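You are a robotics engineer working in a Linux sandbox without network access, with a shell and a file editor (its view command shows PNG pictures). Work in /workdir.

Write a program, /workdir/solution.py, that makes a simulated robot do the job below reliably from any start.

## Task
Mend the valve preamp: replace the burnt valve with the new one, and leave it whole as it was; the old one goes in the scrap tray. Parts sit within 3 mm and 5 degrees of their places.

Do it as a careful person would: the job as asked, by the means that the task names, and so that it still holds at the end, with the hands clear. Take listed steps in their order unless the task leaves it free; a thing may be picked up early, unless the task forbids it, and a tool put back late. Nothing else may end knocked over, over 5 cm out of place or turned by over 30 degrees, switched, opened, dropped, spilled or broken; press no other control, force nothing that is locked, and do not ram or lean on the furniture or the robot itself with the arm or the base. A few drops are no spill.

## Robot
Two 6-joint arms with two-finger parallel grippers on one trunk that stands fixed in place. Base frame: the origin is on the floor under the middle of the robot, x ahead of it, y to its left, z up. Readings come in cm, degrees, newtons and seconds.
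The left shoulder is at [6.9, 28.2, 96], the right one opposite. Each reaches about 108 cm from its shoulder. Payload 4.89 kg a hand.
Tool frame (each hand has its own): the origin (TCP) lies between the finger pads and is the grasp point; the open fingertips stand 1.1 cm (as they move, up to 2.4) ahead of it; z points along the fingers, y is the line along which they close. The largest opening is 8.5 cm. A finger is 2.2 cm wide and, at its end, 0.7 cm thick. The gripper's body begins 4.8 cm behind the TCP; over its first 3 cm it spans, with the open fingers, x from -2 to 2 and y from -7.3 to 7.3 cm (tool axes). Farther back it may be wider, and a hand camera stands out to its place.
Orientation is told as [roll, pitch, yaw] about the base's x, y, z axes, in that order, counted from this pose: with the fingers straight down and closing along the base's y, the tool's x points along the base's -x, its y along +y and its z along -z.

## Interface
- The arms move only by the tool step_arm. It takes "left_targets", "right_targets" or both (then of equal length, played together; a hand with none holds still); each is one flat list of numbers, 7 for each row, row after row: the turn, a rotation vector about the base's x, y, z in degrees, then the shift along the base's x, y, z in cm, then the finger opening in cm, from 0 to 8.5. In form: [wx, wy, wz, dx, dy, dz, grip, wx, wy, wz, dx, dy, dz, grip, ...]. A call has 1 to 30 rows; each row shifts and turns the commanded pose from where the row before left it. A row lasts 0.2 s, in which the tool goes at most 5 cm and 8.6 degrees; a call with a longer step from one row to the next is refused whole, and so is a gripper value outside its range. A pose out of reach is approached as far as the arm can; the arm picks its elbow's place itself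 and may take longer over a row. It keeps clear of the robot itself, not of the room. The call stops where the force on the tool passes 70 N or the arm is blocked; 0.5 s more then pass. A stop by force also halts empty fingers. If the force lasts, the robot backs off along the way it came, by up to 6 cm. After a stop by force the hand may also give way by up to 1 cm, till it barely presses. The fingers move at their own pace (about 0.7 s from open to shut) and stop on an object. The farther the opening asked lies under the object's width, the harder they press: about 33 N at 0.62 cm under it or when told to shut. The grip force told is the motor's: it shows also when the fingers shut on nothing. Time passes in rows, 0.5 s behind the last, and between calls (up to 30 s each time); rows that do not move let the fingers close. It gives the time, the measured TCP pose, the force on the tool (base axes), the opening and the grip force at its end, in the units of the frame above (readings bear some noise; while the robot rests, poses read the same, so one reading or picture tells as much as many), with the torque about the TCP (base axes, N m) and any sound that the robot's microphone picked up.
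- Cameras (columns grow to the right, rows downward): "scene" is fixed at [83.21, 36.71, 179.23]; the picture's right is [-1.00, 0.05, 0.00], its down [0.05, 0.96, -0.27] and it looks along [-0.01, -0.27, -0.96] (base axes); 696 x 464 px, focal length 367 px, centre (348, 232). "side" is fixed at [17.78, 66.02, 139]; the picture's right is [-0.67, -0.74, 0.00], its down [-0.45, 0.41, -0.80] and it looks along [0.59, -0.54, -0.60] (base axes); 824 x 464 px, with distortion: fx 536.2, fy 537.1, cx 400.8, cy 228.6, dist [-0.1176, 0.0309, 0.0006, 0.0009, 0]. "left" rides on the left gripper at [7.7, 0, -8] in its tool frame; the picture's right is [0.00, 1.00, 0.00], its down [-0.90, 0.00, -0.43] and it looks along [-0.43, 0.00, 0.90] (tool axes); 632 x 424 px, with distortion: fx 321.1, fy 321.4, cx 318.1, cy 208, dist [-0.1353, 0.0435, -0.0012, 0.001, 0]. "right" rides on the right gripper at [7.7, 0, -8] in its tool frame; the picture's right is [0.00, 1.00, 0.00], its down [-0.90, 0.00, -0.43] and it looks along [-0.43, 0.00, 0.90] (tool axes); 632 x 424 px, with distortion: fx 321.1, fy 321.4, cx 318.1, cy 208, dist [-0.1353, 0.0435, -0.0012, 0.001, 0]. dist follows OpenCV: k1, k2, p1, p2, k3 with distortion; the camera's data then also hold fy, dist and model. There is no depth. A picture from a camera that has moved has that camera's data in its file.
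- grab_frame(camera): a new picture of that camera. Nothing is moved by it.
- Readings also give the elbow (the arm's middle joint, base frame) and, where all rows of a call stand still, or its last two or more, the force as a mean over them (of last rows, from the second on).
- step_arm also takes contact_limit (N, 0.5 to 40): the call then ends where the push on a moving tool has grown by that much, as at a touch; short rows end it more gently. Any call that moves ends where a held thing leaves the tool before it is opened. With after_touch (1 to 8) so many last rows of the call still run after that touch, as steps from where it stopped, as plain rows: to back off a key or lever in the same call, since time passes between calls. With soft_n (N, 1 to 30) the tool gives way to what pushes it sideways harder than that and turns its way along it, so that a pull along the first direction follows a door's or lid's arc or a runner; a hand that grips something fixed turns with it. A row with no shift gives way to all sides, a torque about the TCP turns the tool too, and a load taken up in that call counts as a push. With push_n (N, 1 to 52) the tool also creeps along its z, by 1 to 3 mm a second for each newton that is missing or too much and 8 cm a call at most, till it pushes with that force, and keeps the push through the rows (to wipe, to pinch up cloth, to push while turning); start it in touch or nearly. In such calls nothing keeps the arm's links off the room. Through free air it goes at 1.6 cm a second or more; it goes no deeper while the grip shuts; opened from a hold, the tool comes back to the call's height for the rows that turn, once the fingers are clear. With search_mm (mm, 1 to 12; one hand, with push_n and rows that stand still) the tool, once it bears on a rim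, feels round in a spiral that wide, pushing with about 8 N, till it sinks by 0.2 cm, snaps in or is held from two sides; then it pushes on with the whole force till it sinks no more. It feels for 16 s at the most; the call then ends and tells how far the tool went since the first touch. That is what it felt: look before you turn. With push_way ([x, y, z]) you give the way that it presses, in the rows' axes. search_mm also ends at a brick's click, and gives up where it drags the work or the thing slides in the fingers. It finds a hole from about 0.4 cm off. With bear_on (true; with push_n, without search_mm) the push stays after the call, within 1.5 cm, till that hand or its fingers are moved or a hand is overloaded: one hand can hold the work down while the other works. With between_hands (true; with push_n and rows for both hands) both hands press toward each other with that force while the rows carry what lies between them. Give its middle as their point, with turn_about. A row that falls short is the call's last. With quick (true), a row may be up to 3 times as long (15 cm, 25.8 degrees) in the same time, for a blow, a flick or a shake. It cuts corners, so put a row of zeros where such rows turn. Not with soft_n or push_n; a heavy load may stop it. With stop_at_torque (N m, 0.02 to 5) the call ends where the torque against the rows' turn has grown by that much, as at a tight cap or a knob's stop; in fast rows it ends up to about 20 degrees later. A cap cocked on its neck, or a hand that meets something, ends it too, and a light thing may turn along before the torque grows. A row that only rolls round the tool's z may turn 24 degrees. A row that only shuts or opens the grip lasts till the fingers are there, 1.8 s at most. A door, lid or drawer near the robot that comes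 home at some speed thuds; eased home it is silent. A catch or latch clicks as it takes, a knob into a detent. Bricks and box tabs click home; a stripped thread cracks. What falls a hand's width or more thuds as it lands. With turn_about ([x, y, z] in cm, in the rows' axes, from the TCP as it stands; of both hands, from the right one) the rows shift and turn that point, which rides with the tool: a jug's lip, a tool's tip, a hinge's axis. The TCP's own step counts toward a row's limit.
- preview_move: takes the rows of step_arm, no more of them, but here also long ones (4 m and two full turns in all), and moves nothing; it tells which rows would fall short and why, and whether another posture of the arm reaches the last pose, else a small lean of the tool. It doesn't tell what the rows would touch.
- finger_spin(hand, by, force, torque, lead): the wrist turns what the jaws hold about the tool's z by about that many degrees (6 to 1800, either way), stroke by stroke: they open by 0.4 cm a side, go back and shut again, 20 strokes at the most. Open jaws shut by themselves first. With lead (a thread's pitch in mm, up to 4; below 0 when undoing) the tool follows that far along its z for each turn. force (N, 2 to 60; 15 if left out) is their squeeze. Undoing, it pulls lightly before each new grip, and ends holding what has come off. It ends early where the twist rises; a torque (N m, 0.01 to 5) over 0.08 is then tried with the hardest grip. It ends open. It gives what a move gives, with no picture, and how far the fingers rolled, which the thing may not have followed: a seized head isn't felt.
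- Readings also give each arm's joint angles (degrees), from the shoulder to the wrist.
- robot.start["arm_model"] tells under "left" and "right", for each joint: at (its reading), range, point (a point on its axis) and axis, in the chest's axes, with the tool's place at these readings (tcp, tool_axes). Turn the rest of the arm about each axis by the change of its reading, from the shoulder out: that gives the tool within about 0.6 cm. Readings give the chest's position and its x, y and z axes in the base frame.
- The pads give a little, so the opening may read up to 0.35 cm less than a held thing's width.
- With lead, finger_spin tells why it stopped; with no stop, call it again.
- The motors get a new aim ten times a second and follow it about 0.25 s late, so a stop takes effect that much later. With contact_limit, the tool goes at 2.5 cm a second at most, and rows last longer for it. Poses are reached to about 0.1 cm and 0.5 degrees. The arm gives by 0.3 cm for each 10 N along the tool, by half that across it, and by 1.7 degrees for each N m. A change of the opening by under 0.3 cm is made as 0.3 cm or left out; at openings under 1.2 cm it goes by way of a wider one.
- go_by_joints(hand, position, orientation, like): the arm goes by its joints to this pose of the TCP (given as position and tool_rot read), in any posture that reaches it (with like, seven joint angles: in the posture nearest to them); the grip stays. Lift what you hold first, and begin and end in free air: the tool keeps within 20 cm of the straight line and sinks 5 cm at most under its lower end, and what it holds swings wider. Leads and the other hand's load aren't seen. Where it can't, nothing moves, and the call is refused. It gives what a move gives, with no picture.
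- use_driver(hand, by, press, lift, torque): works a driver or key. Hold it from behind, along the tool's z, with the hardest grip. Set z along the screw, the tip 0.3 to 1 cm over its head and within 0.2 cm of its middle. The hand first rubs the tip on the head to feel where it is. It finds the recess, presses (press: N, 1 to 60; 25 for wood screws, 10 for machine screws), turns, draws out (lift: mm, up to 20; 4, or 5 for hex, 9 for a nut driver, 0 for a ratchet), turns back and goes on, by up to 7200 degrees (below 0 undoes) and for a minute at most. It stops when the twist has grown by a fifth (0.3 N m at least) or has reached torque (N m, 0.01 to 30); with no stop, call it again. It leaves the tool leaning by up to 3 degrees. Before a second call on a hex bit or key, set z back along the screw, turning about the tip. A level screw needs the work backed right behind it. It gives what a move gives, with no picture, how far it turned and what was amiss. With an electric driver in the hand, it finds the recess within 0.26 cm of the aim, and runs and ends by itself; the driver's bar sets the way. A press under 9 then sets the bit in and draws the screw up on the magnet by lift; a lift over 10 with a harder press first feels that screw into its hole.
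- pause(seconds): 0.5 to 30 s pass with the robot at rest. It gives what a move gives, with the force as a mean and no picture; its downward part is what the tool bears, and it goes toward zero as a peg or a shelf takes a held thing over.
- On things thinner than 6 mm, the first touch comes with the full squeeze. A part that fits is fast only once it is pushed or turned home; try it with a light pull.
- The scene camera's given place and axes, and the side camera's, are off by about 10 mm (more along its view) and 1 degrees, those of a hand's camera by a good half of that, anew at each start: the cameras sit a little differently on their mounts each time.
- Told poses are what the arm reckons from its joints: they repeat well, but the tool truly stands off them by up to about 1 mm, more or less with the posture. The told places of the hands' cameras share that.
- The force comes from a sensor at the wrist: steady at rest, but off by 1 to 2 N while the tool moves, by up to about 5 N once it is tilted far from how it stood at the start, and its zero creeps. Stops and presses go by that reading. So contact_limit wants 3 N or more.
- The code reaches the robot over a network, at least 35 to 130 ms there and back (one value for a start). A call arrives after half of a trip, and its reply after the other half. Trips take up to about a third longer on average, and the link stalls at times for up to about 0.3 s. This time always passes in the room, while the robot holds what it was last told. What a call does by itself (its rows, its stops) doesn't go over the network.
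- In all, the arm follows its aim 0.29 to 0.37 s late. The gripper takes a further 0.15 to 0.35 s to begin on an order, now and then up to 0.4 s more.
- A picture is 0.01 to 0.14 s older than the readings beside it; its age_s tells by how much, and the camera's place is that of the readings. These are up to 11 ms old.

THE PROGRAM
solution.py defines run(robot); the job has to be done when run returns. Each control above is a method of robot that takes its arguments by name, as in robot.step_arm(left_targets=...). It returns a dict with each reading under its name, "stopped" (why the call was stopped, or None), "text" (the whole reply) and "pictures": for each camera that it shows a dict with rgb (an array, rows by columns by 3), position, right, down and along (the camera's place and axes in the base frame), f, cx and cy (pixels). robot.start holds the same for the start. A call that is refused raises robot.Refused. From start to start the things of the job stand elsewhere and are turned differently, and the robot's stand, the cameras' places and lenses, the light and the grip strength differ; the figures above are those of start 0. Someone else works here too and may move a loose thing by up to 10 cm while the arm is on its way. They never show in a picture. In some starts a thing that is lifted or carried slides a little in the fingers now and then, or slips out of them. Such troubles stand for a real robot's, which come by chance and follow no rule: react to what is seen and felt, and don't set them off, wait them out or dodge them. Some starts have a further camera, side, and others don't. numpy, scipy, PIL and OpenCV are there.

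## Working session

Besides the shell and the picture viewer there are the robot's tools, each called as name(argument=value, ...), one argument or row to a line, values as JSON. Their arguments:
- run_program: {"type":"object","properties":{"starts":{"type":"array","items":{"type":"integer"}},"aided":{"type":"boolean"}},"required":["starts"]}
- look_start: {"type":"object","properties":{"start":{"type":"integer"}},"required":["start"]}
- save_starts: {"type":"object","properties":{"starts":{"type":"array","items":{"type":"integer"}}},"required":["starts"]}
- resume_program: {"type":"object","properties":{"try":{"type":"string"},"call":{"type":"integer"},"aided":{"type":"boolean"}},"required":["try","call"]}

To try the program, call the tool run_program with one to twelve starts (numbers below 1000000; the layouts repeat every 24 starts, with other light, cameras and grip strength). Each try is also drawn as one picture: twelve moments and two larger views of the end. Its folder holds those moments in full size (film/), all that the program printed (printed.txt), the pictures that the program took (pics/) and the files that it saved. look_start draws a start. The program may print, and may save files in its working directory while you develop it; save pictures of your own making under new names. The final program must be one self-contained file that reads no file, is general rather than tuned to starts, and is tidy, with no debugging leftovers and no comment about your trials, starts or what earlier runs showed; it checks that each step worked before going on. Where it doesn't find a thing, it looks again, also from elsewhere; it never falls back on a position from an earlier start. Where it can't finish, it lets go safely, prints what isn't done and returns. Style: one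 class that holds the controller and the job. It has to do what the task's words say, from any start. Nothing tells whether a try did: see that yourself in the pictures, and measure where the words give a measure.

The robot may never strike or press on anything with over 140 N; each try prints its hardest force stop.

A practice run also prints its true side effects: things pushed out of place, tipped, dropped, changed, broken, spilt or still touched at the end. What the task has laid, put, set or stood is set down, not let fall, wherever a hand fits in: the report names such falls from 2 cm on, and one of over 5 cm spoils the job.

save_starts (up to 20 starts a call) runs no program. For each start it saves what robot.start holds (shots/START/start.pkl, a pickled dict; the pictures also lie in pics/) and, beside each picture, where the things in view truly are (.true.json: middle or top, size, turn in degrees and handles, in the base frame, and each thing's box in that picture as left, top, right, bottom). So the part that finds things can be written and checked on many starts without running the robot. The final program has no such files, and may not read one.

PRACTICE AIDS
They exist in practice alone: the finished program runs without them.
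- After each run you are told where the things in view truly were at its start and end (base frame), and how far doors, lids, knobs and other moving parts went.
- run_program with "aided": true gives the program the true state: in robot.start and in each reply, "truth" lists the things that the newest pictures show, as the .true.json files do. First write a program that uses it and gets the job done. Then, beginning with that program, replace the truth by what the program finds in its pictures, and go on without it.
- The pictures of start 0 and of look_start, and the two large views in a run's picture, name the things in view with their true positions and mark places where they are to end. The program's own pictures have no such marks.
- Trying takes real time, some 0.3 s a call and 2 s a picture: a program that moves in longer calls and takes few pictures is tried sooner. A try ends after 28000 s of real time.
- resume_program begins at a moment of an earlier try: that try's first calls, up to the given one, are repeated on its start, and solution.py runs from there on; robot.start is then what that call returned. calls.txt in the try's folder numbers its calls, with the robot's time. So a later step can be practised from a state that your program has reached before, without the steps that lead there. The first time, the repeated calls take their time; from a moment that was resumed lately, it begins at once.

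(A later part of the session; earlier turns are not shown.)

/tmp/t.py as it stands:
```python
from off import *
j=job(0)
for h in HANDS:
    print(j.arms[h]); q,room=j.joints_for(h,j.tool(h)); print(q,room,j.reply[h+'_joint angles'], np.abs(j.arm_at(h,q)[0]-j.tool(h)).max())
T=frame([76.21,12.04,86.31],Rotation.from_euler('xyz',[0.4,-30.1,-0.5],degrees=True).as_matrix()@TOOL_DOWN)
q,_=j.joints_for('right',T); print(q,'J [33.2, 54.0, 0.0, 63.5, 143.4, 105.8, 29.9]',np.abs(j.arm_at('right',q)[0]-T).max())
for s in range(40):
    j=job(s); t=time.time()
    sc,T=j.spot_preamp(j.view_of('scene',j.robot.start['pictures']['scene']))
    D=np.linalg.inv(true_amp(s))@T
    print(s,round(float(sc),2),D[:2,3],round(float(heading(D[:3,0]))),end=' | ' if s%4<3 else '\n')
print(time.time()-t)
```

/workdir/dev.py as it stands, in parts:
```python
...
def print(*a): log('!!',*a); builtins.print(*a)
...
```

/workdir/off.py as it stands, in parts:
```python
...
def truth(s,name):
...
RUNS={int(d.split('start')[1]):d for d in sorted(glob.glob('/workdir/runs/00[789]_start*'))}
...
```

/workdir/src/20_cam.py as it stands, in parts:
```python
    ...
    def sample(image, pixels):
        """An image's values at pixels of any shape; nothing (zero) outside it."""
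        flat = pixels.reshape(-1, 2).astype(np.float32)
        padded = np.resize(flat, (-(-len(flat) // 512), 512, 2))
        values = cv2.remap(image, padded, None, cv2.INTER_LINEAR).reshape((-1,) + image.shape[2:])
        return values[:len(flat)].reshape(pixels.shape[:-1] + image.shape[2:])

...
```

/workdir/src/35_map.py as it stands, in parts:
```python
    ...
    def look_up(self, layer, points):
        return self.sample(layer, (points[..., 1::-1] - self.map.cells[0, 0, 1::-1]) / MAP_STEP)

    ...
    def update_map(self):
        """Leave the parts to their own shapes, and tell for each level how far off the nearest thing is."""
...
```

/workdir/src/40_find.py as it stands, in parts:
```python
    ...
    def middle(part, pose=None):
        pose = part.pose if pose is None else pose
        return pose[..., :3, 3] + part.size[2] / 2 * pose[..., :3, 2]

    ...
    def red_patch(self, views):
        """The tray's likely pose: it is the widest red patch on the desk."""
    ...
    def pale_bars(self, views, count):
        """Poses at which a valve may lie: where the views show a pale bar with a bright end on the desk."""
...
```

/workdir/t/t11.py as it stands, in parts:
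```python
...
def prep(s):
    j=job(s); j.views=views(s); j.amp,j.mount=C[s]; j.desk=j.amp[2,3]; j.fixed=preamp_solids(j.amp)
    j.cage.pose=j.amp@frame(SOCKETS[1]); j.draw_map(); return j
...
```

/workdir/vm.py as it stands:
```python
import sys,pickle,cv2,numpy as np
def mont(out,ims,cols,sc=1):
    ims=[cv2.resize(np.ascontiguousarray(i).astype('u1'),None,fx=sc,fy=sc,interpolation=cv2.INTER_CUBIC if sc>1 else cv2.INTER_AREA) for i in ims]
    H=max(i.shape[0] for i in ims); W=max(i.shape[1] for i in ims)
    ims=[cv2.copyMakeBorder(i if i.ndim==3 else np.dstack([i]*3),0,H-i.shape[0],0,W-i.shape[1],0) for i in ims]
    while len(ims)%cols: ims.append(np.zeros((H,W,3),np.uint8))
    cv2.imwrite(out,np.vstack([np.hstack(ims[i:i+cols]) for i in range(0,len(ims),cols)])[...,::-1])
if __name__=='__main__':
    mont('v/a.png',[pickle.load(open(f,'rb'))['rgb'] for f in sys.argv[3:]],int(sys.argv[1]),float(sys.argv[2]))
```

```bash
cd /workdir && cat dev.py off.py show.py mapv.py t/bench.py; ls t; cat t/t11.py; cat py
```

```text
import pickle, time, traceback, builtins
LOG=open('log.txt','w')
def log(*a): builtins.print(*a,file=LOG,flush=True)
np.set_printoptions(precision=2,suppress=True,linewidth=200)
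class Spy:
    def __init__(s,r): s.r=r; s.start=r.start; s.Refused=r.Refused; s.truth=r.start.get('truth'); s.n=0
    def __getattr__(s,k):
        f=getattr(s.r,k)
        def g(**kw):
            rep=f(**kw); s.n+=1
            if k=='grab_frame': s.truth=rep.get('truth')
            if k=='step_arm':
                h='left' if 'left_targets' in kw else 'right'; o={a:b for a,b in kw.items() if 'targets' not in a}
                ex=[x[:150].replace('tool went since the first touch','') for x in rep['text'].split('\n') if x.startswith(('heard','the '))]
                if o or ex or rep['stopped'] or (len(kw[h+'_targets'])==7 and (kw[h+'_targets'][5]==-.2 or kw[h+'_targets']==[0]*7)):
                    log(f'      #{s.n} t{rep["t"]:.0f}',h[0],rep[h+'_position'],rep[h+'_tool_rot'],'F',rep[h+'_wrist_force'],'w',rep[h+'_width'],*o.values(),(rep['stopped'] or '').split(': ',1)[-1][:60].replace('the force on the tool changed by as much as was asked; the c','TOUCH').replace('it sank and bears again, or is held from two sides; the comm','IN'),*ex)
            return rep
        return g
class Dev(ValveJob):
    nv=0; depth=0
    def snap(self,camera):
        v=ValveJob.snap(self,camera); v.n=self.nv; self.nv+=1
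        d=dict(vars(v)); d['rgb']=d['rgb'].astype('u1'); d['truth']=self.robot.truth
        d['state']=dict(amp=self.amp,mount=dict(self.mount),desk=self.desk,socket=self.socket,fixed=self.fixed,hold=self.hold and (self.hold.part.name,self.hold.pose),parts=[(p.pose,p.last,p.seat,p.seated) for p in self.parts])
        pickle.dump(d,open(f'v{v.n:02d}.pkl','wb')); return v
    def err(self,part,pose):
        nm={'cage':'valve cage','shield':'valve shield'}.get(part.name,part.name)
        T=[t for t in self.robot.truth or [] if t['name']==nm and 'centre' in t]
        if not T or pose is None: return ''
        m=self.middle(part,pose); t=min(T,key=lambda t:np.linalg.norm(m-t['centre']))
        return f'err {m-t["centre"]} tilt {angle_between(pose[:3,2],Z):.0f}/{t["tilt"]}'
    def sharpen(self,*a,**k):
        r=ValveJob.sharpen(self,*a,**k); self.sc=getattr(self,'sc',[])[-3:]+[round(r[1],2)]; return r
    def calibrate(self):
        r=ValveJob.calibrate(self); log('calibrate %.2f'%r,self.amp[:3,3],'%.1f'%heading(self.amp[:3,0])); return r
    def check_preamp(self,v):
        a=self.amp; r=ValveJob.check_preamp(self,v); log(f'   amp v{v.n} %.2f'%r,self.amp[:3,3]-a[:3,3],'%.2f'%(heading(self.amp[:3,0])-heading(a[:3,0]))); return r
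    def measure(self,views,part,pose):
        r=ValveJob.measure(self,views,part,pose); log(f'   measure {part.name} v{views[0].n} %.2f'%r[1],r[2],self.middle(part,r[0]),self.err(part,r[0])); return r
    def confirm(self,part,v):
        a=part.pose
        try: ValveJob.confirm(self,part,v)
        finally: log(f'   confirm {part.name} v{v.n}','' if part.seated else self.sc[-1],None if part.pose is None else self.middle(part)-self.middle(part,a),self.err(part,part.pose if part.pose is not None else a))
    def check_hold(self,v):
        a=self.hold.pose; ValveJob.check_hold(self,v); p=self.hold.part
        log(f'   hold {p.name} v{v.n}',*self.sc[-2:],'' if a is self.hold.pose else f'SLID {(self.hold.pose-a)[:3,3]} {angle_between(a[2,:3],self.hold.pose[2,:3]):.0f}',self.err(p,v.tool@np.linalg.inv(self.hold.pose)))
    def choose_grip(self,part,*a):
        t=time.time(); g=ValveJob.choose_grip(self,part,*a)
        log(f' grip {part.name} #{self.robot.n}',g and f'{g.hand} tilt {angle_between(g.pose[:3,2],-Z):.0f} cam {"up" if g.take[2,0]>0 else "down"} open {g.opening:.1f} cost {g.cost:.1f} at {g.take[:3,3]}','%.1fs'%(time.time()-t)); return g
    def bring_over(self,*a):
        g=ValveJob.bring_over(self,*a); log('   give',g[:3,3],'tilt %.0f'%angle_between(g[:3,2],-Z)); return g
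    def find(self,part):
        log(' find',part.name,f'#{self.robot.n}'); ValveJob.find(self,part)
    def find_burnt(self):
        ValveJob.find_burnt(self); log(' socket',self.socket)
    def press(self,hand,part,*a):
        log('   press',carry(part.pose,part.size[2]*Z)+self.fingertip(part.press)*Z); ValveJob.press(self,hand,part,*a)
def print(*a): log('!!',*a); builtins.print(*a)
def run(robot):
    j=Dev(Spy(robot))
    try: j.run()
    except Exception: log(traceback.format_exc()); builtins.print('CRASH')
    j.map and pickle.dump(dict(bare=j.map.bare>0,height=j.map.height.astype('f2'),corner=j.map.cells[0,0],empty=j.map.empty),open('map.pkl','wb')); log('end t',j.reply['t'],'calls',j.robot.n)
import pickle,glob,json,time,sys,types,numpy as np,cv2
np.set_printoptions(precision=2,suppress=True,linewidth=170)
src=''.join(open(f).read() for f in sorted(glob.glob('/workdir/src/*.py')))
exec(compile(src,'sol','exec'),globals())
def job(s):
    r=types.SimpleNamespace(start=pickle.load(open(f'/workdir/shots/{s}/start.pkl','rb')))
    return ValveJob(r)
def truth(s,name):
    for f in glob.glob(f'/workdir/shots/{s}/pics/*.true.json'):
        for t in json.load(open(f))['things']:
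            if t['name']==name and 'centre' in t: return t
    for k in (s%24,s%24+24):
        for f in glob.glob(f'/workdir/shots/{k}/pics/*.true.json'):
            for t in json.load(open(f))['things']:
                if t['name']==name and 'centre' in t: return t
    return dict(centre=[0,0,0],yaw=0)
def true_amp(s):
    t=truth(s%24,'valve cage'); R=turn(Z,t['yaw']+90)
    return frame(np.array([*t['centre'][:2],71])+R@[3,0,0],R)
from vm import mont
RUNS={int(d.split('start')[1]):d for d in sorted(glob.glob('/workdir/runs/00[789]_start*'))}
def loadv(f):
    v=types.SimpleNamespace(**pickle.load(open(f,'rb'))); v.rgb=v.rgb.astype('f4')
    if v.tool is not None: v.tool=v.told@np.linalg.inv(CAMERA)
    return v
def views(s,tag='survey'): return [loadv(f) for f in sorted(glob.glob(RUNS[s]+f'/v*_{tag}.pkl'))]
def draw(j,v,pts,col=(0,255,0),sc=1,im=None):
    im=cv2.resize(v.rgb.astype('u1'),None,fx=sc,fy=sc,interpolation=cv2.INTER_CUBIC) if im is None else im
    for p in (j.project(v,pts).reshape(-1,2)+.5)*sc-.5:
        if 0<=p[0]<im.shape[1]-1 and 0<=p[1]<im.shape[0]-1: im[int(round(p[1])),int(round(p[0]))]=col
    return im
def restore(run,n):
    """job in the state of view n of a dev run"""
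    d=glob.glob(f'/workdir/runs/{run}*')[0]; s=int(d.split('start')[1]); j=job(s%24); v=loadv(f'{d}/v{n:02d}.pkl'); S=v.state
    j.amp,j.mount,j.desk,j.socket,j.fixed=S['amp'],dict(S['mount']),S['desk'],S['socket'],S['fixed']
    for p,(a,b,c,e) in zip(j.parts,S['parts']): p.pose,p.last,p.seat,p.seated=a,b,c,e
    if S['hold']:
        p=[p for p in j.parts if p.name==S['hold'][0]][0]; j.hold=types.SimpleNamespace(part=p,pose=S['hold'][1],hand=v.camera,width=p.size[0])
    return j,v
def overlay(j,v,p,pose,im=None,col=(0,255,0)):
    pts=j.contour(v,p.outline,facing(pose,j.eye(v)[:3,3]) if p.round else pose)[0]
    im=v.rgb.astype('u1') if im is None else im
    for q in j.project(v,pts):
        if abs(q).max()<2000: cv2.circle(im,(int(round(q[0])),int(round(q[1]))),1,col,-1)
    return im
from off import *
# show.py cols scale run:n,n,n ...
ims=[]
for a in sys.argv[3:]:
    run,ns=a.split(':')
    for n in ns.split(','):
        j,v=restore(run,int(n)); im=(255*(v.rgb/255)**.8).astype('u1')
        if j.hold: overlay(j,v,j.hold.part,v.tool@np.linalg.inv(j.hold.pose),im)
        for p in j.parts:
            if p.pose is not None: overlay(j,v,p,p.pose,im,(0,255,255))
        cv2.putText(im,f'{run}:{n}',(5,20),0,.6,(255,255,0),2); ims.append(im)
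mont('v/a.png',ims,int(sys.argv[1]),float(sys.argv[2]))
from off import *
ims=[]
for run in sys.argv[1:]:
    d=glob.glob(f'runs/{run}*')[0]; M=pickle.load(open(d+'/map.pkl','rb')); j,v=restore(run,len(glob.glob(d+'/v*.pkl'))-1)
    j.map=types.SimpleNamespace(cells=M['corner'][None,None])
    H=M['height'].astype('f4'); h=cv2.applyColorMap((np.sqrt(H/22)*255).clip(0,255).astype('u1'),cv2.COLORMAP_TURBO)[...,::-1].copy()
    h[M['bare']&(H==0)]=150
    g=carry(j.amp,j.ground((0,-8),32,.1,0))[120:560]; o=j.look_up(h,g)
    for p in j.parts:
        q=p.pose if p.pose is not None else p.last
        if q is not None: o[np.abs(distance_to(j.shape(p,q),g+(j.middle(p,q)[2]-j.desk)*Z))<.07]=255
    ims.append(o[::-1,::-1])
mont('v/a.png',ims,min(len(ims),2),1)
from off import *
from t.t11 import prep
from multiprocessing import Pool
def build(s):
    j=prep(s); j.tray.pose=j.red_patch(j.views)[0][0]; j.update_map()
    V=views(s,'valve') if s not in(32,36,39) else []
    p=j.pale_bars(j.views,3)[0][0]; j.new.pose,sc,j.new.askew=j.measure(V or j.views,j.new,p)
    j.map.through[:]=False; j.carve(j.views+V); j.views=V; j.robot=None; j.reply=None
    pickle.dump(vars(j),open(f't/b{s%24}.pkl','wb'))
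def load(l):
    j=job(l); r=j.robot; fresh={p.name:p for p in j.parts}; vars(j).update(pickle.load(open(f't/b{l}.pkl','rb'))); j.robot=r; j.reply=r.start
    for p in j.parts:
        for k,v in vars(fresh[p.name]).items():
            if k not in('pose','askew'): setattr(p,k,v)
    j.give_seat(j.cage,SOCKETS[1]); return j
def mapim(j,ctr,r=11,st=.1):
    H=j.map.height.astype('f4'); h=cv2.applyColorMap((np.sqrt(H/22)*255).clip(0,255).astype('u1'),cv2.COLORMAP_TURBO)[...,::-1].copy(); h[H==0]=150
    g=j.ground(ctr,r,st,j.desk); o=j.look_up(h,g)
    for so in j.solids(): o[np.abs(distance_to(so,g+1.05*Z))<.06]=255
    o[np.linalg.norm(g-carry(j.new.pose,5*Z),axis=-1)<1.15]=(255,0,0)
    return o[::-1,::-1].copy()
if __name__=='__main__':
    Pool(2).map(build,sorted(RUNS)); ims=[]
    for l in range(24):
        j=load(l); o=mapim(j,j.middle(j.new)); cv2.putText(o,f'{l} x{j.middle(j.new)[0]:.0f}',(3,14),0,.5,(0,0,0),2); ims.append(o)
    mont('v/a.png',ims,6,1)
bench.py
cal.pkl
found.pkl
geo.py
t1.py
t10.py
t11.py
t12.py
t13.py
t14.py
t15.py
t16.py
t2.py
t3.py
t4.py
t5.py
t6.py
t7.py
t8.py
t9.py
top.pkl
from off import *
C=pickle.load(open('t/cal.pkl','rb'))
def prep(s):
    j=job(s); j.views=views(s); j.amp,j.mount=C[s]; j.desk=j.amp[2,3]; j.fixed=preamp_solids(j.amp)
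    j.cage.pose=j.amp@frame(SOCKETS[1]); j.draw_map(); return j
if __name__=='__main__':
  for s in sorted(RUNS):
    j=prep(s); t=time.time()
    p,sc,red=j.find_tray(j.views); T=truth(s,'scrap tray'); j.tray.pose=p; j.update_map()
    print(s,'tray',(p[:2,3]-T['centre'][:2]),round((heading(p[:3,1])-T['yaw']+90)%180-90),'%.2f %.2f'%(sc,red),end=' | ')
    c=j.map.cells[::2,::2]; m=(j.map.bare[::2,::2]<.5)&(j.map.height[::2,::2]<4)&~j.map.empty[::2,::2]&(np.linalg.norm(c-j.amp[:3,3],axis=-1)<40)
    F=j.candidates(j.views,j.new,j.resting(j.new,c[m],range(0,360,15),True),4); T=truth(s,'new valve')
    print(m.sum(),' '.join('%.2f(%.1f,%d)'%(sc,np.linalg.norm(j.middle(j.new,p)[:2]-T['centre'][:2]),(heading(p[:3,2])-T['yaw']+90)%180-90) for p,sc in F),'%.1fs'%(time.time()-t))
#!/bin/bash
cd /workdir; PYTHONPATH=/workdir:$PYTHONPATH exec python3 "$@"
```

```bash
cd /workdir && python3 - <<'E'
import re
s=open('src/20_cam.py').read()
s=s.replace("padded = np.resize(flat, (-(-len(flat) // 512), 512, 2))","padded = np.resize(flat, (len(flat) // 512 + 1, 512, 2))")
open('src/20_cam.py','w').write(s)
E
python3 -c "
import numpy as np
print(np.resize(np.zeros((0,2),'f4'),(1,512,2)).shape,np.resize(np.zeros((0,2),'f4'),(1,512,2)).dtype)"
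time ./py t/bench.py; cat src/*.py dev.py > solution.py
```

```text
(1, 512, 2) float32
real	1m33.308s
user	2m50.715s
sys	0m2.224s
```

View /workdir/v/a.png

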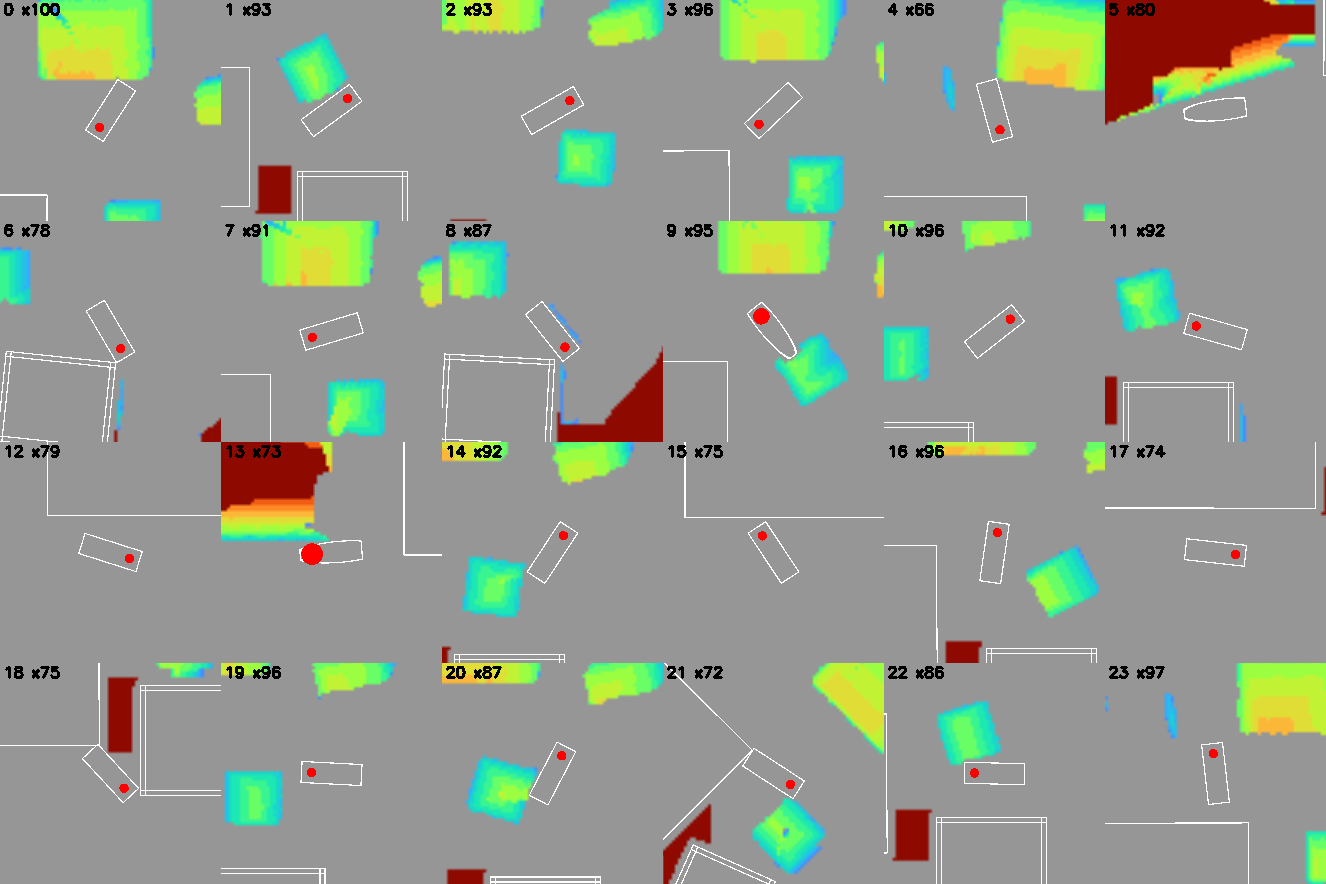

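run_program(
  starts=[29],
  aided=true,
)

```text
start 29: the program ran to its end; ended at 490 s after 259 calls; force stops 0; side effects: none; picture: runs/018_start29/film.png
truly, at the start (base frame, cm): new valve middle [77.9, 1.0, 72.0], turned -5.0 degrees; valve shield middle [87.0, 8.8, 79.1], turned -90.0 degrees; valve shield middle [87.0, 4.0, 79.1], turned -90.0 degrees; valve shield middle [87.0, -0.8, 79.1], turned -90.0 degrees; valve cage middle [87.0, 4.0, 79.7], turned -90.0 degrees; scrap tray top [82.0, -17.5, 71.4], turned -90.0 degrees; scrap tray middle [82.0, -17.5, 72.3], turned -90.0 degrees; leaflet middle [86.6, 33.5, 80.4], turned -73.0 degrees
truly, at the end (base frame, cm): clear valve middle [87.0, 8.8, 79.0], turned -90.0 degrees; clear valve middle [87.0, 4.0, 79.0], turned -90.0 degrees; new valve middle [87.0, -0.8, 79.0], turned 168.0 degrees; valve shield middle [87.0, 8.8, 79.1], turned -90.0 degrees; valve shield middle [87.0, 4.0, 79.1], turned -90.0 degrees; valve shield middle [87.0, -0.8, 79.1], turned -90.0 degrees; valve cage middle [87.0, 4.0, 79.7], turned -90.0 degrees; burnt valve middle [82.1, -17.5, 72.4], turned -180.0 degrees; scrap tray top [82.0, -17.5, 71.4], turned -90.0 degrees
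truly, parts that move: test button slides from 0 (shut) to 2 (open) mm: -0 at the start, -0 to -0 on the way, -0 at the end; ctrl key slides from 0 (shut) to 2 (open) mm: -0 at the start, -0 to -0 on the way, -0 at the end; shift key slides from 0 (shut) to 2 (open) mm: -0 at the start, -0 to -0 on the way, -0 at the end; fn key slides from 0 (shut) to 2 (open) mm: -0 at the start, -0 to -0 on the way, -0 at the end; low c piano key turns from 0 (shut) to 4 (open) degrees: -0 at the start, -0 to -0 on the way, -0 at the end
The preamp is mended.
```

```bash
cd /workdir && cat runs/018_start29/log.txt | cut -c1-230
```

```text
calibrate 0.94 [89.98  3.96 70.95] 0.0
 find scrap tray #33
   measure scrap tray v10 0.85 False [ 81.95 -17.47  72.25] err [-0.05  0.03 -0.05] tilt 0/0
 find new valve #40
   measure new valve v12 0.40 False [77.72  0.92 72.  ] err [-0.18 -0.08  0.  ] tilt 90/90
 grip cage #49 left tilt 10 cam up open 6.8 cost 0.1 at [86.98  4.31 81.67] 0.1s
   amp v14 0.48 [0. 0. 0.] 0.00
   confirm cage v14  [0. 0. 0.] err [-0.02 -0.04 -0.05] tilt 0/0
      #55 t129 l [86.99, 4.33, 81.67] [-0.2, 9.9, 90.0] F [0.0, -0.2, 0.2] w 6.85 6 
      #57 t132 l [86.95, 4.29, 81.68] [-0.2, 9.9, 90.0] F [-0.3, 0.8, 0.5] w 5.18 
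      #58 t133 l [86.98, 4.28, 82.6] [-0.3, 9.9, 90.0] F [0.0, -0.3, -1.6] w 5.18  heard: pop
   hold cage v15 0.19 0.24  err [-0.15 -0.03 -0.03] tilt 0/0
   give [76.18 16.8  76.87] tilt 10
      #66 t149 l [76.26, 16.77, 76.87] [0.0, 10.0, -90.0] F [-0.2, 1.2, 1.7] w 5.18 3.5 TOUCH
      #67 t150 l [76.26, 16.76, 76.87] [0.0, 10.0, -89.9] F [0.7, 0.2, -0.1] w 5.18 3.5 TOUCH
   confirm cage v16 0.53 [ 0.09 -0.25  0.  ] err [-0.03 -0.19 -0.05] tilt 0/0
   amp v17 1.00 [-0.08 -0.01  0.  ] 0.04
 socket 0
 grip shield #75 right tilt 10 cam down open 4.5 cost 0.1 at [86.56 -1.06 81.37] 0.8s
   amp v18 0.82 [0.07 0.05 0.  ] -0.04
   confirm shield v18  [0.07 0.06 0.  ] err [-0.03 -0.   -0.05] tilt 0/0
      #84 t186 r [86.57, -1.0, 81.26] [-0.1, -10.0, 30.1] F [0.5, -0.2, 0.5] w 4.51 6 
      #86 t188 r [86.59, -1.0, 81.35] [0.3, -9.9, 29.6] F [-1.2, 1.9, 0.4] w 2.88 
      #87 t189 r [86.65, -1.06, 82.41] [0.1, -10.0, 29.6] F [0.5, -0.6, -0.6] w 2.88  heard: pop
   hold shield v19 0.41 0.41  err [-0.12  0.09 -0.12] tilt 0/0
   give [ 96.47 -26.04  76.57] tilt 10
      #94 t200 r [96.35, -26.07, 76.56] [0.1, -10.0, 0.2] F [0.0, -0.4, 0.6] w 2.88 3.5 TOUCH
      #95 t201 r [96.35, -26.06, 76.56] [0.1, -10.0, 0.2] F [0.1, -0.4, 0.4] w 2.88 3.5 TOUCH
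   confirm shield v20 0.68 [-0.13 -0.04  0.  ] err [-0.04  0.02 -0.05] tilt 0/0
 grip burnt valve #100 right tilt 45 cam down open 3.7 cost 0.2 at [87.41 -2.42 80.62] 0.7s
   amp v21 0.80 [-0.02 -0.09  0.  ] 0.26
   confirm burnt valve v21  [ 0.  -0.1  0. ] err [-0.02 -0.1  -0.05] tilt 0/0
      #106 t219 r [87.35, -2.53, 80.58] [-0.3, -45.0, 105.6] F [-0.6, -1.8, -0.5] w 3.78 6 
      #108 t222 r [87.45, -2.52, 80.57] [0.7, -45.3, 105.2] F [-0.3, -1.7, -0.5] w 2.08 
      #109 t223 r [87.46, -2.49, 81.65] [0.4, -45.3, 105.1] F [0.0, -1.9, -1.3] w 2.08  heard: pop
   hold burnt valve v22 0.43 0.55 SLID [-0.65 -0.    0.11] 0 err [-0.01 -0.1  -0.63] tilt 90/91
   confirm scrap tray v22 0.48 [ 0.01 -0.05  0.  ] err [-0.04 -0.03 -0.05] tilt 0/0
   hold burnt valve v23 0.56 0.56  err [-0.07 -0.12 -0.61] tilt 90/91
   confirm scrap tray v23 0.5 [-0.01  0.01  0.  ] err [-0.05 -0.02 -0.05] tilt 0/0
   give [ 81.97 -15.73  74.73] tilt 45
      #119 t237 r [81.91, -15.79, 74.17] [0.4, 45.1, 90.5] F [0.1, 2.2, 2.2] w 2.08 3.5 TOUCH
      #120 t238 r [81.92, -15.78, 74.17] [0.4, 45.1, 90.5] F [0.0, 2.2, 2.4] w 2.08 3.5 TOUCH
   confirm burnt valve v24 0.45 [ 0.14 -0.14  0.  ] err [-0.01 -0.16  0.  ] tilt 90/90
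 grip new valve #125 None 0.4s
 grip new valve #125 left tilt 90 cam down open 3.7 cost 0.5 at [77.72  0.92 73.6 ] 0.4s
   confirm new valve v25 0.53 [0.05 0.   0.  ] err [-0.13 -0.08  0.  ] tilt 90/90
      #134 t270 l [77.76, 0.92, 73.61] [0.0, -0.3, -5.5] F [0.0, -0.1, 0.2] w 3.71 6 
      #136 t273 l [77.76, 0.93, 73.6] [-0.3, 0.1, -5.0] F [0.3, 0.1, 0.0] w 2.08 
   hold new valve v26 0.47 0.54  err [-0.05  0.09 -0.01] tilt 90/90
   give [77.09 -5.35 73.6 ] tilt 0
      #144 t284 l [77.1, -5.32, 73.63] [-0.7, 0.4, -120.1] F [0.2, 0.0, 0.9] w 2.08 3.5 TOUCH
      #145 t285 l [77.1, -5.32, 73.62] [-0.7, 0.4, -120.1] F [0.4, 0.3, 0.9] w 2.08 3.5 TOUCH
   confirm new valve v27 0.46 [ 0.47 -0.35  0.  ] err [-0.05  0.01 -0.1 ] tilt 90/90
 grip new valve #150 left tilt 60 cam up open 3.7 cost 0.3 at [77.04 -6.61 73.83] 0.4s
   confirm new valve v28 0.47 [0.07 0.01 0.  ] err [ 0.02  0.02 -0.1 ] tilt 90/90
      #156 t301 l [77.13, -6.55, 73.78] [-0.6, 30.3, -121.8] F [0.1, 0.5, 0.8] w 3.68 6 
      #158 t304 l [77.05, -6.59, 73.79] [-0.4, 29.6, -121.7] F [0.1, 0.5, 0.7] w 2.08 
   hold new valve v29 0.35 0.43  err [ 0.02  0.02 -0.02] tilt 0/0
   amp v29 0.73 [-0.13  0.    0.  ] -0.10
   give [85.26 -1.8  80.01] tilt 60
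      #166 t317 l [85.04, -1.28, 80.72] [0.4, -60.0, 30.0] F [0.2, 1.4, 2.3] w 2.08 4 TOUCH
      #167 t318 l [85.03, -1.29, 80.72] [0.5, -60.0, 30.0] F [0.2, 1.3, 2.4] w 2.08 4 TOUCH
      #169 t321 l [85.18, -1.77, 80.74] [-0.5, -60.0, 30.2] F [0.4, 1.6, 2.6] w 2.08 5 TOUCH
      #170 t322 l [85.29, -1.82, 80.63] [-0.5, -60.2, 30.3] F [1.3, 1.8, 1.9] w 2.08 5 TOUCH
      #171 t324 l [85.3, -1.79, 80.64] [-0.6, -59.9, 30.4] F [1.7, 2.4, 2.6] w 2.08 5 TOUCH
      #172 t327 l [85.35, -1.78, 80.14] [-0.6, -60.5, 30.5] F [1.0, 2.4, 3.4] w 2.08 10 5 [0, 0, -1] IN the left : [0.07, 0.03, -0.49]
      #173 t328 l [85.36, -1.78, 80.14] [-0.7, -60.5, 30.5] F [1.4, 1.9, 3.4] w 2.08 5 TOUCH
   press [86.84 -0.89 84.34]
      #176 t332 l [85.33, -1.76, 86.09] [-0.7, -60.5, 30.5] F [0.2, 1.8, 1.3] w 0.0 
      #178 t338 l [86.72, -0.92, 84.46] [0.0, -6.1, 15.3] F [-0.1, 0.1, 1.1] w 0.0 4 TOUCH
      #179 t339 l [86.73, -0.93, 84.46] [0.0, -6.1, 15.3] F [-0.4, 0.4, 1.7] w 0.0 4 TOUCH
      #180 t340 l [86.73, -0.93, 84.44] [0.0, -6.2, 15.3] F [-0.4, 0.0, 3.6] w 0.0 
      #181 t341 l [86.75, -0.94, 84.42] [0.0, -6.3, 15.3] F [-0.5, 0.1, 6.6] w 0.0 
      #182 t342 l [86.75, -0.98, 84.41] [-0.1, -6.3, 15.3] F [-0.5, 0.5, 9.6] w 0.0 
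      #183 t343 l [86.75, -0.94, 84.4] [-0.2, -6.5, 15.3] F [-0.5, 0.0, 12.8] w 0.0 
      #184 t344 l [86.77, -0.98, 84.39] [-0.2, -6.6, 15.3] F [-0.5, 0.2, 16.1] w 0.0 
      #185 t345 l [86.84, -0.96, 84.38] [-0.3, -6.6, 15.3] F [-0.7, 0.0, 17.7] w 0.0 
      #186 t346 l [86.84, -1.04, 84.35] [-0.4, -6.8, 15.3] F [-0.1, -0.4, 20.0] w 0.0 
      #187 t346 l [86.76, -0.95, 84.28] [-0.3, -6.7, 15.3] F [-2.2, 1.5, 22.8] w 0.0  heard: snap
 grip shield #188 right tilt 10 cam down open 4.5 cost 0.1 at [ 96.35 -26.08  76.57] 0.2s
   confirm shield v30 0.71 [ 0.02 -0.01  0.  ] err [-0.02  0.01 -0.05] tilt 0/0
      #197 t374 r [96.38, -26.07, 76.58] [0.0, -10.0, 0.2] F [-0.1, 0.3, 0.5] w 4.51 6 
      #199 t377 r [96.39, -26.07, 76.58] [0.0, -10.0, 0.2] F [-0.1, 0.4, 0.4] w 2.88 
   hold shield v31 0.47 0.47  err [-0.08  0.07 -0.09] tilt 0/0
   amp v31 0.80 [0.16 0.09 0.  ] -0.06
   give [86.64 -1.   81.37] tilt 10
      #206 t391 r [86.59, -0.97, 81.66] [0.0, -10.4, 30.1] F [-0.3, 0.1, 0.4] w 2.88 5 
      #207 t392 r [86.61, -1.01, 81.47] [0.0, -10.4, 30.1] F [-0.1, 0.4, 1.5] w 2.88 5 TOUCH
      #208 t394 r [86.6, -1.01, 81.47] [0.0, -10.4, 30.1] F [-0.1, 0.1, 1.5] w 2.88 5 TOUCH
   press [86.99 -0.8  84.77]
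      #213 t402 r [87.75, -0.41, 84.92] [-0.1, -5.8, 30.1] F [0.2, 0.1, 1.1] w 1.57 4 TOUCH
      #214 t403 r [87.76, -0.4, 84.91] [-0.1, -5.7, 30.1] F [0.3, -0.3, 0.9] w 1.57 4 TOUCH
      #215 t404 r [87.76, -0.4, 84.9] [-0.1, -5.8, 30.1] F [0.1, -0.1, 3.2] w 1.57 
      #216 t404 r [87.78, -0.39, 84.89] [-0.1, -5.9, 30.1] F [0.1, -0.3, 6.2] w 1.57 
      #217 t405 r [87.8, -0.38, 84.87] [-0.1, -5.9, 30.1] F [0.1, -0.4, 9.5] w 1.57 
      #218 t406 r [87.78, -0.38, 84.86] [-0.1, -6.0, 30.1] F [-0.1, 0.2, 12.5] w 1.57 
      #219 t407 r [87.76, -0.39, 84.85] [-0.1, -6.0, 30.1] F [-0.6, 0.1, 16.0] w 1.57 
      #220 t408 r [87.82, -0.36, 84.83] [-0.1, -6.1, 30.1] F [0.2, -0.1, 17.6] w 1.57 
      #221 t409 r [87.75, -0.39, 84.76] [-0.1, -6.0, 30.1] F [-1.4, -0.7, 19.8] w 1.6  heard: snap
 grip cage #222 left tilt 10 cam up open 6.8 cost 0.1 at [76.27 16.55 76.87] 0.1s
   confirm cage v32 0.52 [ 0.01 -0.02  0.  ] err [-0.03 -0.21 -0.05] tilt 0/0
      #231 t436 l [76.32, 16.56, 76.86] [-0.2, 9.9, -90.0] F [0.0, 0.0, 0.3] w 6.78 6 
      #233 t439 l [76.3, 16.55, 76.87] [0.4, 10.2, -89.9] F [-0.4, 0.4, 0.2] w 5.18 
   hold cage v33 0.18 0.2  err [-0.07  0.16 -0.05] tilt 0/1
   amp v33 0.77 [-0.16 -0.03  0.  ] 0.23
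   give [86.83  4.32 81.67] tilt 10
      #241 t459 l [86.86, 4.36, 82.55] [-0.1, 9.4, 90.4] F [0.6, 0.8, 2.5] w 5.18 5 
      #242 t460 l [86.88, 4.34, 81.98] [-0.3, 9.8, 90.0] F [0.5, 0.2, -1.7] w 5.18 5 TOUCH
      #243 t461 l [86.9, 4.35, 82.0] [-0.2, 9.9, 90.1] F [3.1, 1.5, -2.7] w 5.18 5 
   press [86.83  3.97 85.75]
      #248 t470 l [86.91, 3.99, 85.89] [0.0, 0.0, 90.1] F [-0.4, 0.2, 0.7] w 4.32 4 TOUCH
      #249 t471 l [86.91, 3.99, 85.89] [0.0, 0.0, 90.1] F [-0.6, 0.0, 0.8] w 4.32 4 TOUCH
      #250 t472 l [86.91, 3.99, 85.88] [0.0, 0.0, 90.1] F [-0.7, 0.2, 3.6] w 4.32 
      #251 t473 l [86.92, 3.99, 85.87] [-0.1, 0.0, 90.1] F [-1.0, 0.5, 6.6] w 4.32 
      #252 t474 l [86.92, 3.98, 85.86] [-0.1, 0.0, 90.0] F [-1.0, 0.4, 10.0] w 4.35 
      #253 t475 l [86.93, 3.98, 85.85] [-0.1, 0.0, 90.0] F [-1.5, 0.9, 13.3] w 4.42 
      #254 t476 l [86.88, 3.98, 85.81] [-0.1, 0.1, 90.3] F [-2.4, -0.1, 15.3] w 4.48 
      #255 t477 l [86.88, 3.98, 85.89] [-0.1, 0.2, 90.2] F [-3.6, 0.2, 20.2] w 4.0 
      #256 t478 l [86.81, 3.97, 85.8] [-0.1, 0.2, 90.2] F [-3.1, 1.1, 22.8] w 4.0  heard: snap
      #257 t479 l [86.94, 4.05, 87.4] [0.1, -0.3, 90.3] F [-0.1, -0.1, -0.3] w 4.29 the held thing left the tool; the commanded pose is now the 
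!! The preamp is mended.
end t 489.7 calls 259
```

View /workdir/runs/018_start29/film.png

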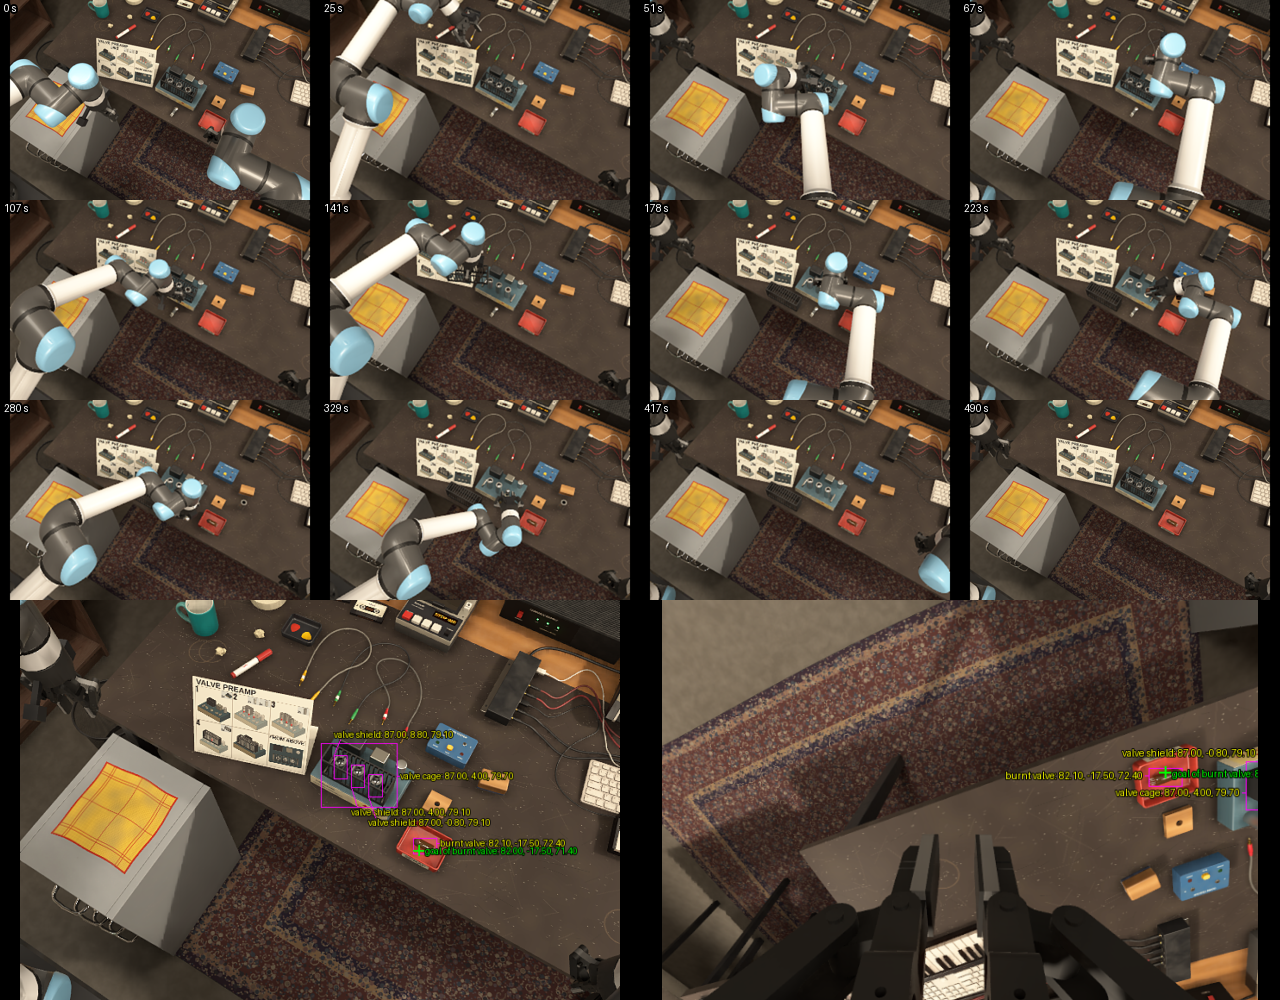

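```bash
cd /workdir && cp -r src src_ok1 && cat > t/g0.py <<'E'
from off import *
from t.t11 import prep
for s in (29,37):
    j=prep(s); j.tray.pose=j.red_patch(j.views)[0][0]; j.update_map()
    print(s,truth(s,'new valve')['centre'])
    for p,sc in j.pale_bars(j.views,4): print('  ',j.middle(j.new,p),'%.2f'%sc)
E
./py t/g0.py; ./py show.py 2 1 018:22,23,29,26
```

```text
29 [77.9, 1.0, 72.0]
   [77.82  0.96 71.98] 1.53
   [81.42 27.66 71.98] 0.96
   [82.92 22.41 71.98] 0.96
   [83.07 18.66 71.98] 0.83
37 [70.1, 10.1, 72.0]
   [69.96 10.25 72.04] 1.25
   [75.21 39.2  72.04] 1.15
   [75.06 46.4  72.04] 0.94
   [87.66 38.   72.04] 0.78
```

View /workdir/v/a.png

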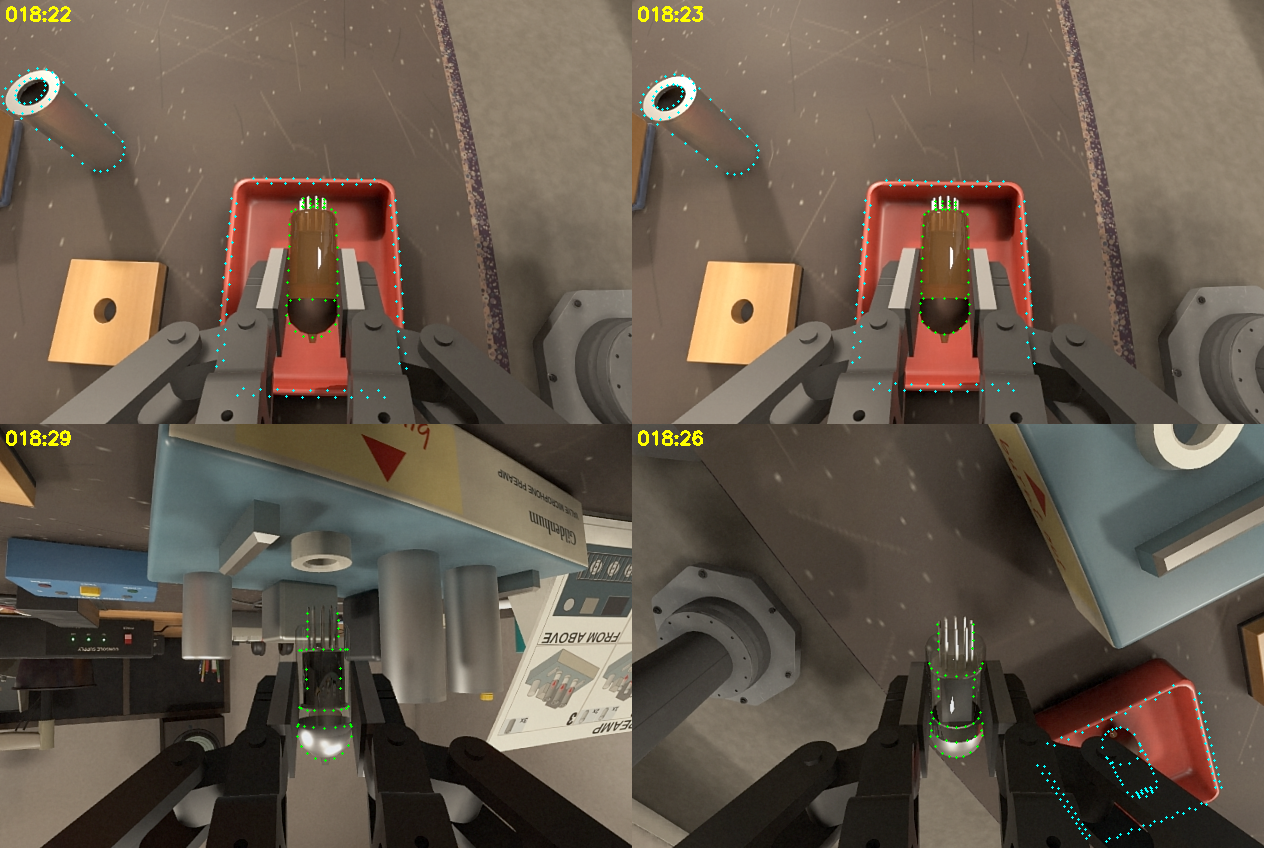

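```bash
cd /workdir && cat > t/g0.py <<'E'
from off import *
from t.t11 import prep
from multiprocessing import Pool
import re
def one(s):
    j=prep(s); j.tray.pose=j.red_patch(j.views)[0][0]; j.update_map(); T=truth(s,'new valve')['centre']
    sc=[]; o=j.sharpen
    def sh(*a,**k):
        r=o(*a,**k); sc.append((r[0],r[1])); return r
    j.sharpen=sh
    F=j.pale_bars(j.views,6); out=f'{s}: '
    for p,e in sc:
        tot=[b for a,b in F if a is p][0]; m=j.middle(j.new,p)
        out+=('*' if np.linalg.norm(m[:2]-T[:2])<1.5 else ' ')+'%.2f/%.2f/h%.0f '%(tot-2*e,e,j.look_up(np.float32(ndimage.maximum_filter(j.map.height,27)),m[None])[0])
    return out
print('\n'.join(Pool(2).map(one,sorted(RUNS))))
E
time ./py t/g0.py
```

```text
0: *0.98/0.52/h10  0.63/0.07/h4  0.40/0.12/h2  0.37/0.04/h2  0.35/0.08/h2  0.26/0.07/h2 
4: *1.11/0.46/h10  0.70/-0.01/h21  0.60/0.08/h7  0.39/0.10/h2  0.31/0.07/h3  0.31/0.02/h0 
9: *0.88/0.08/h4  0.57/0.05/h21  0.44/0.08/h0  0.38/0.13/h2  0.35/0.05/h1  0.29/0.07/h2 
16: *0.79/0.29/h5  0.56/0.03/h21  0.45/0.14/h2  0.42/-0.03/h21  0.39/0.13/h2  0.38/0.07/h2 
17: *0.89/0.42/h3  0.60/0.09/h14  0.43/0.01/h21  0.40/0.12/h2  0.38/0.07/h2  0.34/0.03/h21 
18: *0.78/0.22/h4  0.62/0.07/h5  0.57/-0.03/h21  0.42/0.14/h21  0.38/0.10/h2  0.33/0.15/h21 
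19: *0.71/0.42/h0  0.55/0.03/h21  0.51/0.15/h21  0.41/0.15/h2  0.36/0.16/h2  0.30/0.01/h21 
20: *0.58/0.21/h4  0.50/0.01/h21  0.42/0.12/h2  0.28/0.10/h2  0.27/0.07/h2  0.26/0.11/h3 
21:  0.65/0.01/h21  0.57/-0.03/h21 *0.57/0.28/h4  0.39/0.15/h2  0.37/0.14/h3  0.37/0.11/h21 
22: *0.94/0.44/h5  0.60/0.06/h21  0.58/-0.08/h21  0.36/0.10/h2  0.35/0.04/h2  0.31/0.12/h2 
23: *0.87/0.11/h3  0.65/-0.05/h21  0.52/0.03/h21  0.38/0.10/h2  0.37/0.04/h2  0.37/0.12/h2 
25: *0.70/0.36/h7  0.57/0.06/h21  0.39/0.04/h2  0.39/0.15/h2  0.29/0.06/h2  0.26/0.06/h2 
26:  0.57/0.13/h7 *0.57/0.17/h4  0.53/0.06/h21  0.43/0.15/h2  0.39/0.07/h2  0.28/-0.00/h8 
27: *0.79/0.38/h0  0.56/0.04/h21  0.51/0.05/h1  0.44/0.16/h2  0.40/0.18/h2  0.39/0.05/h2 
29:  0.87/-0.02/h21  0.79/0.08/h21  0.79/0.09/h21 *0.75/0.39/h3  0.48/0.10/h21  0.41/0.04/h7 
30: *0.79/0.19/h2  0.66/0.08/h16  0.63/0.06/h21  0.63/-0.01/h21  0.37/0.11/h2  0.35/0.01/h0 
31: *0.78/0.44/h2  0.58/0.08/h21  0.40/0.12/h2  0.32/0.06/h2  0.27/0.10/h2  0.25/0.01/h0 
32: *0.97/0.17/h3  0.62/0.06/h5  0.40/0.15/h2  0.38/-0.05/h21  0.33/0.13/h2  0.27/0.09/h4 
34: *0.82/0.26/h3  0.64/0.05/h21  0.39/-0.00/h21  0.36/0.11/h2  0.31/0.04/h2  0.25/0.07/h2 
35: *0.81/0.28/h3  0.71/0.04/h5  0.42/0.15/h2  0.39/-0.03/h21  0.37/0.09/h21  0.32/0.13/h2 
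36:  0.87/0.00/h21 *0.73/0.32/h0  0.64/0.09/h21  0.55/0.02/h21  0.35/0.11/h0  0.29/0.03/h0 
37:  0.87/0.14/h21  0.70/0.04/h21  0.70/0.12/h21 *0.69/0.28/h3  0.50/0.06/h21  0.38/0.07/h3 
38: *0.64/0.23/h3  0.52/0.17/h21  0.43/0.16/h2  0.35/0.00/h1  0.25/0.03/h0  0.25/0.07/h2 
39: *0.88/0.31/h3  0.53/0.07/h21  0.43/0.13/h2  0.37/0.07/h3  0.31/0.17/h3  0.30/0.06/h0 
real	1m14.256s
user	2m17.409s
sys	0m2.371s
```

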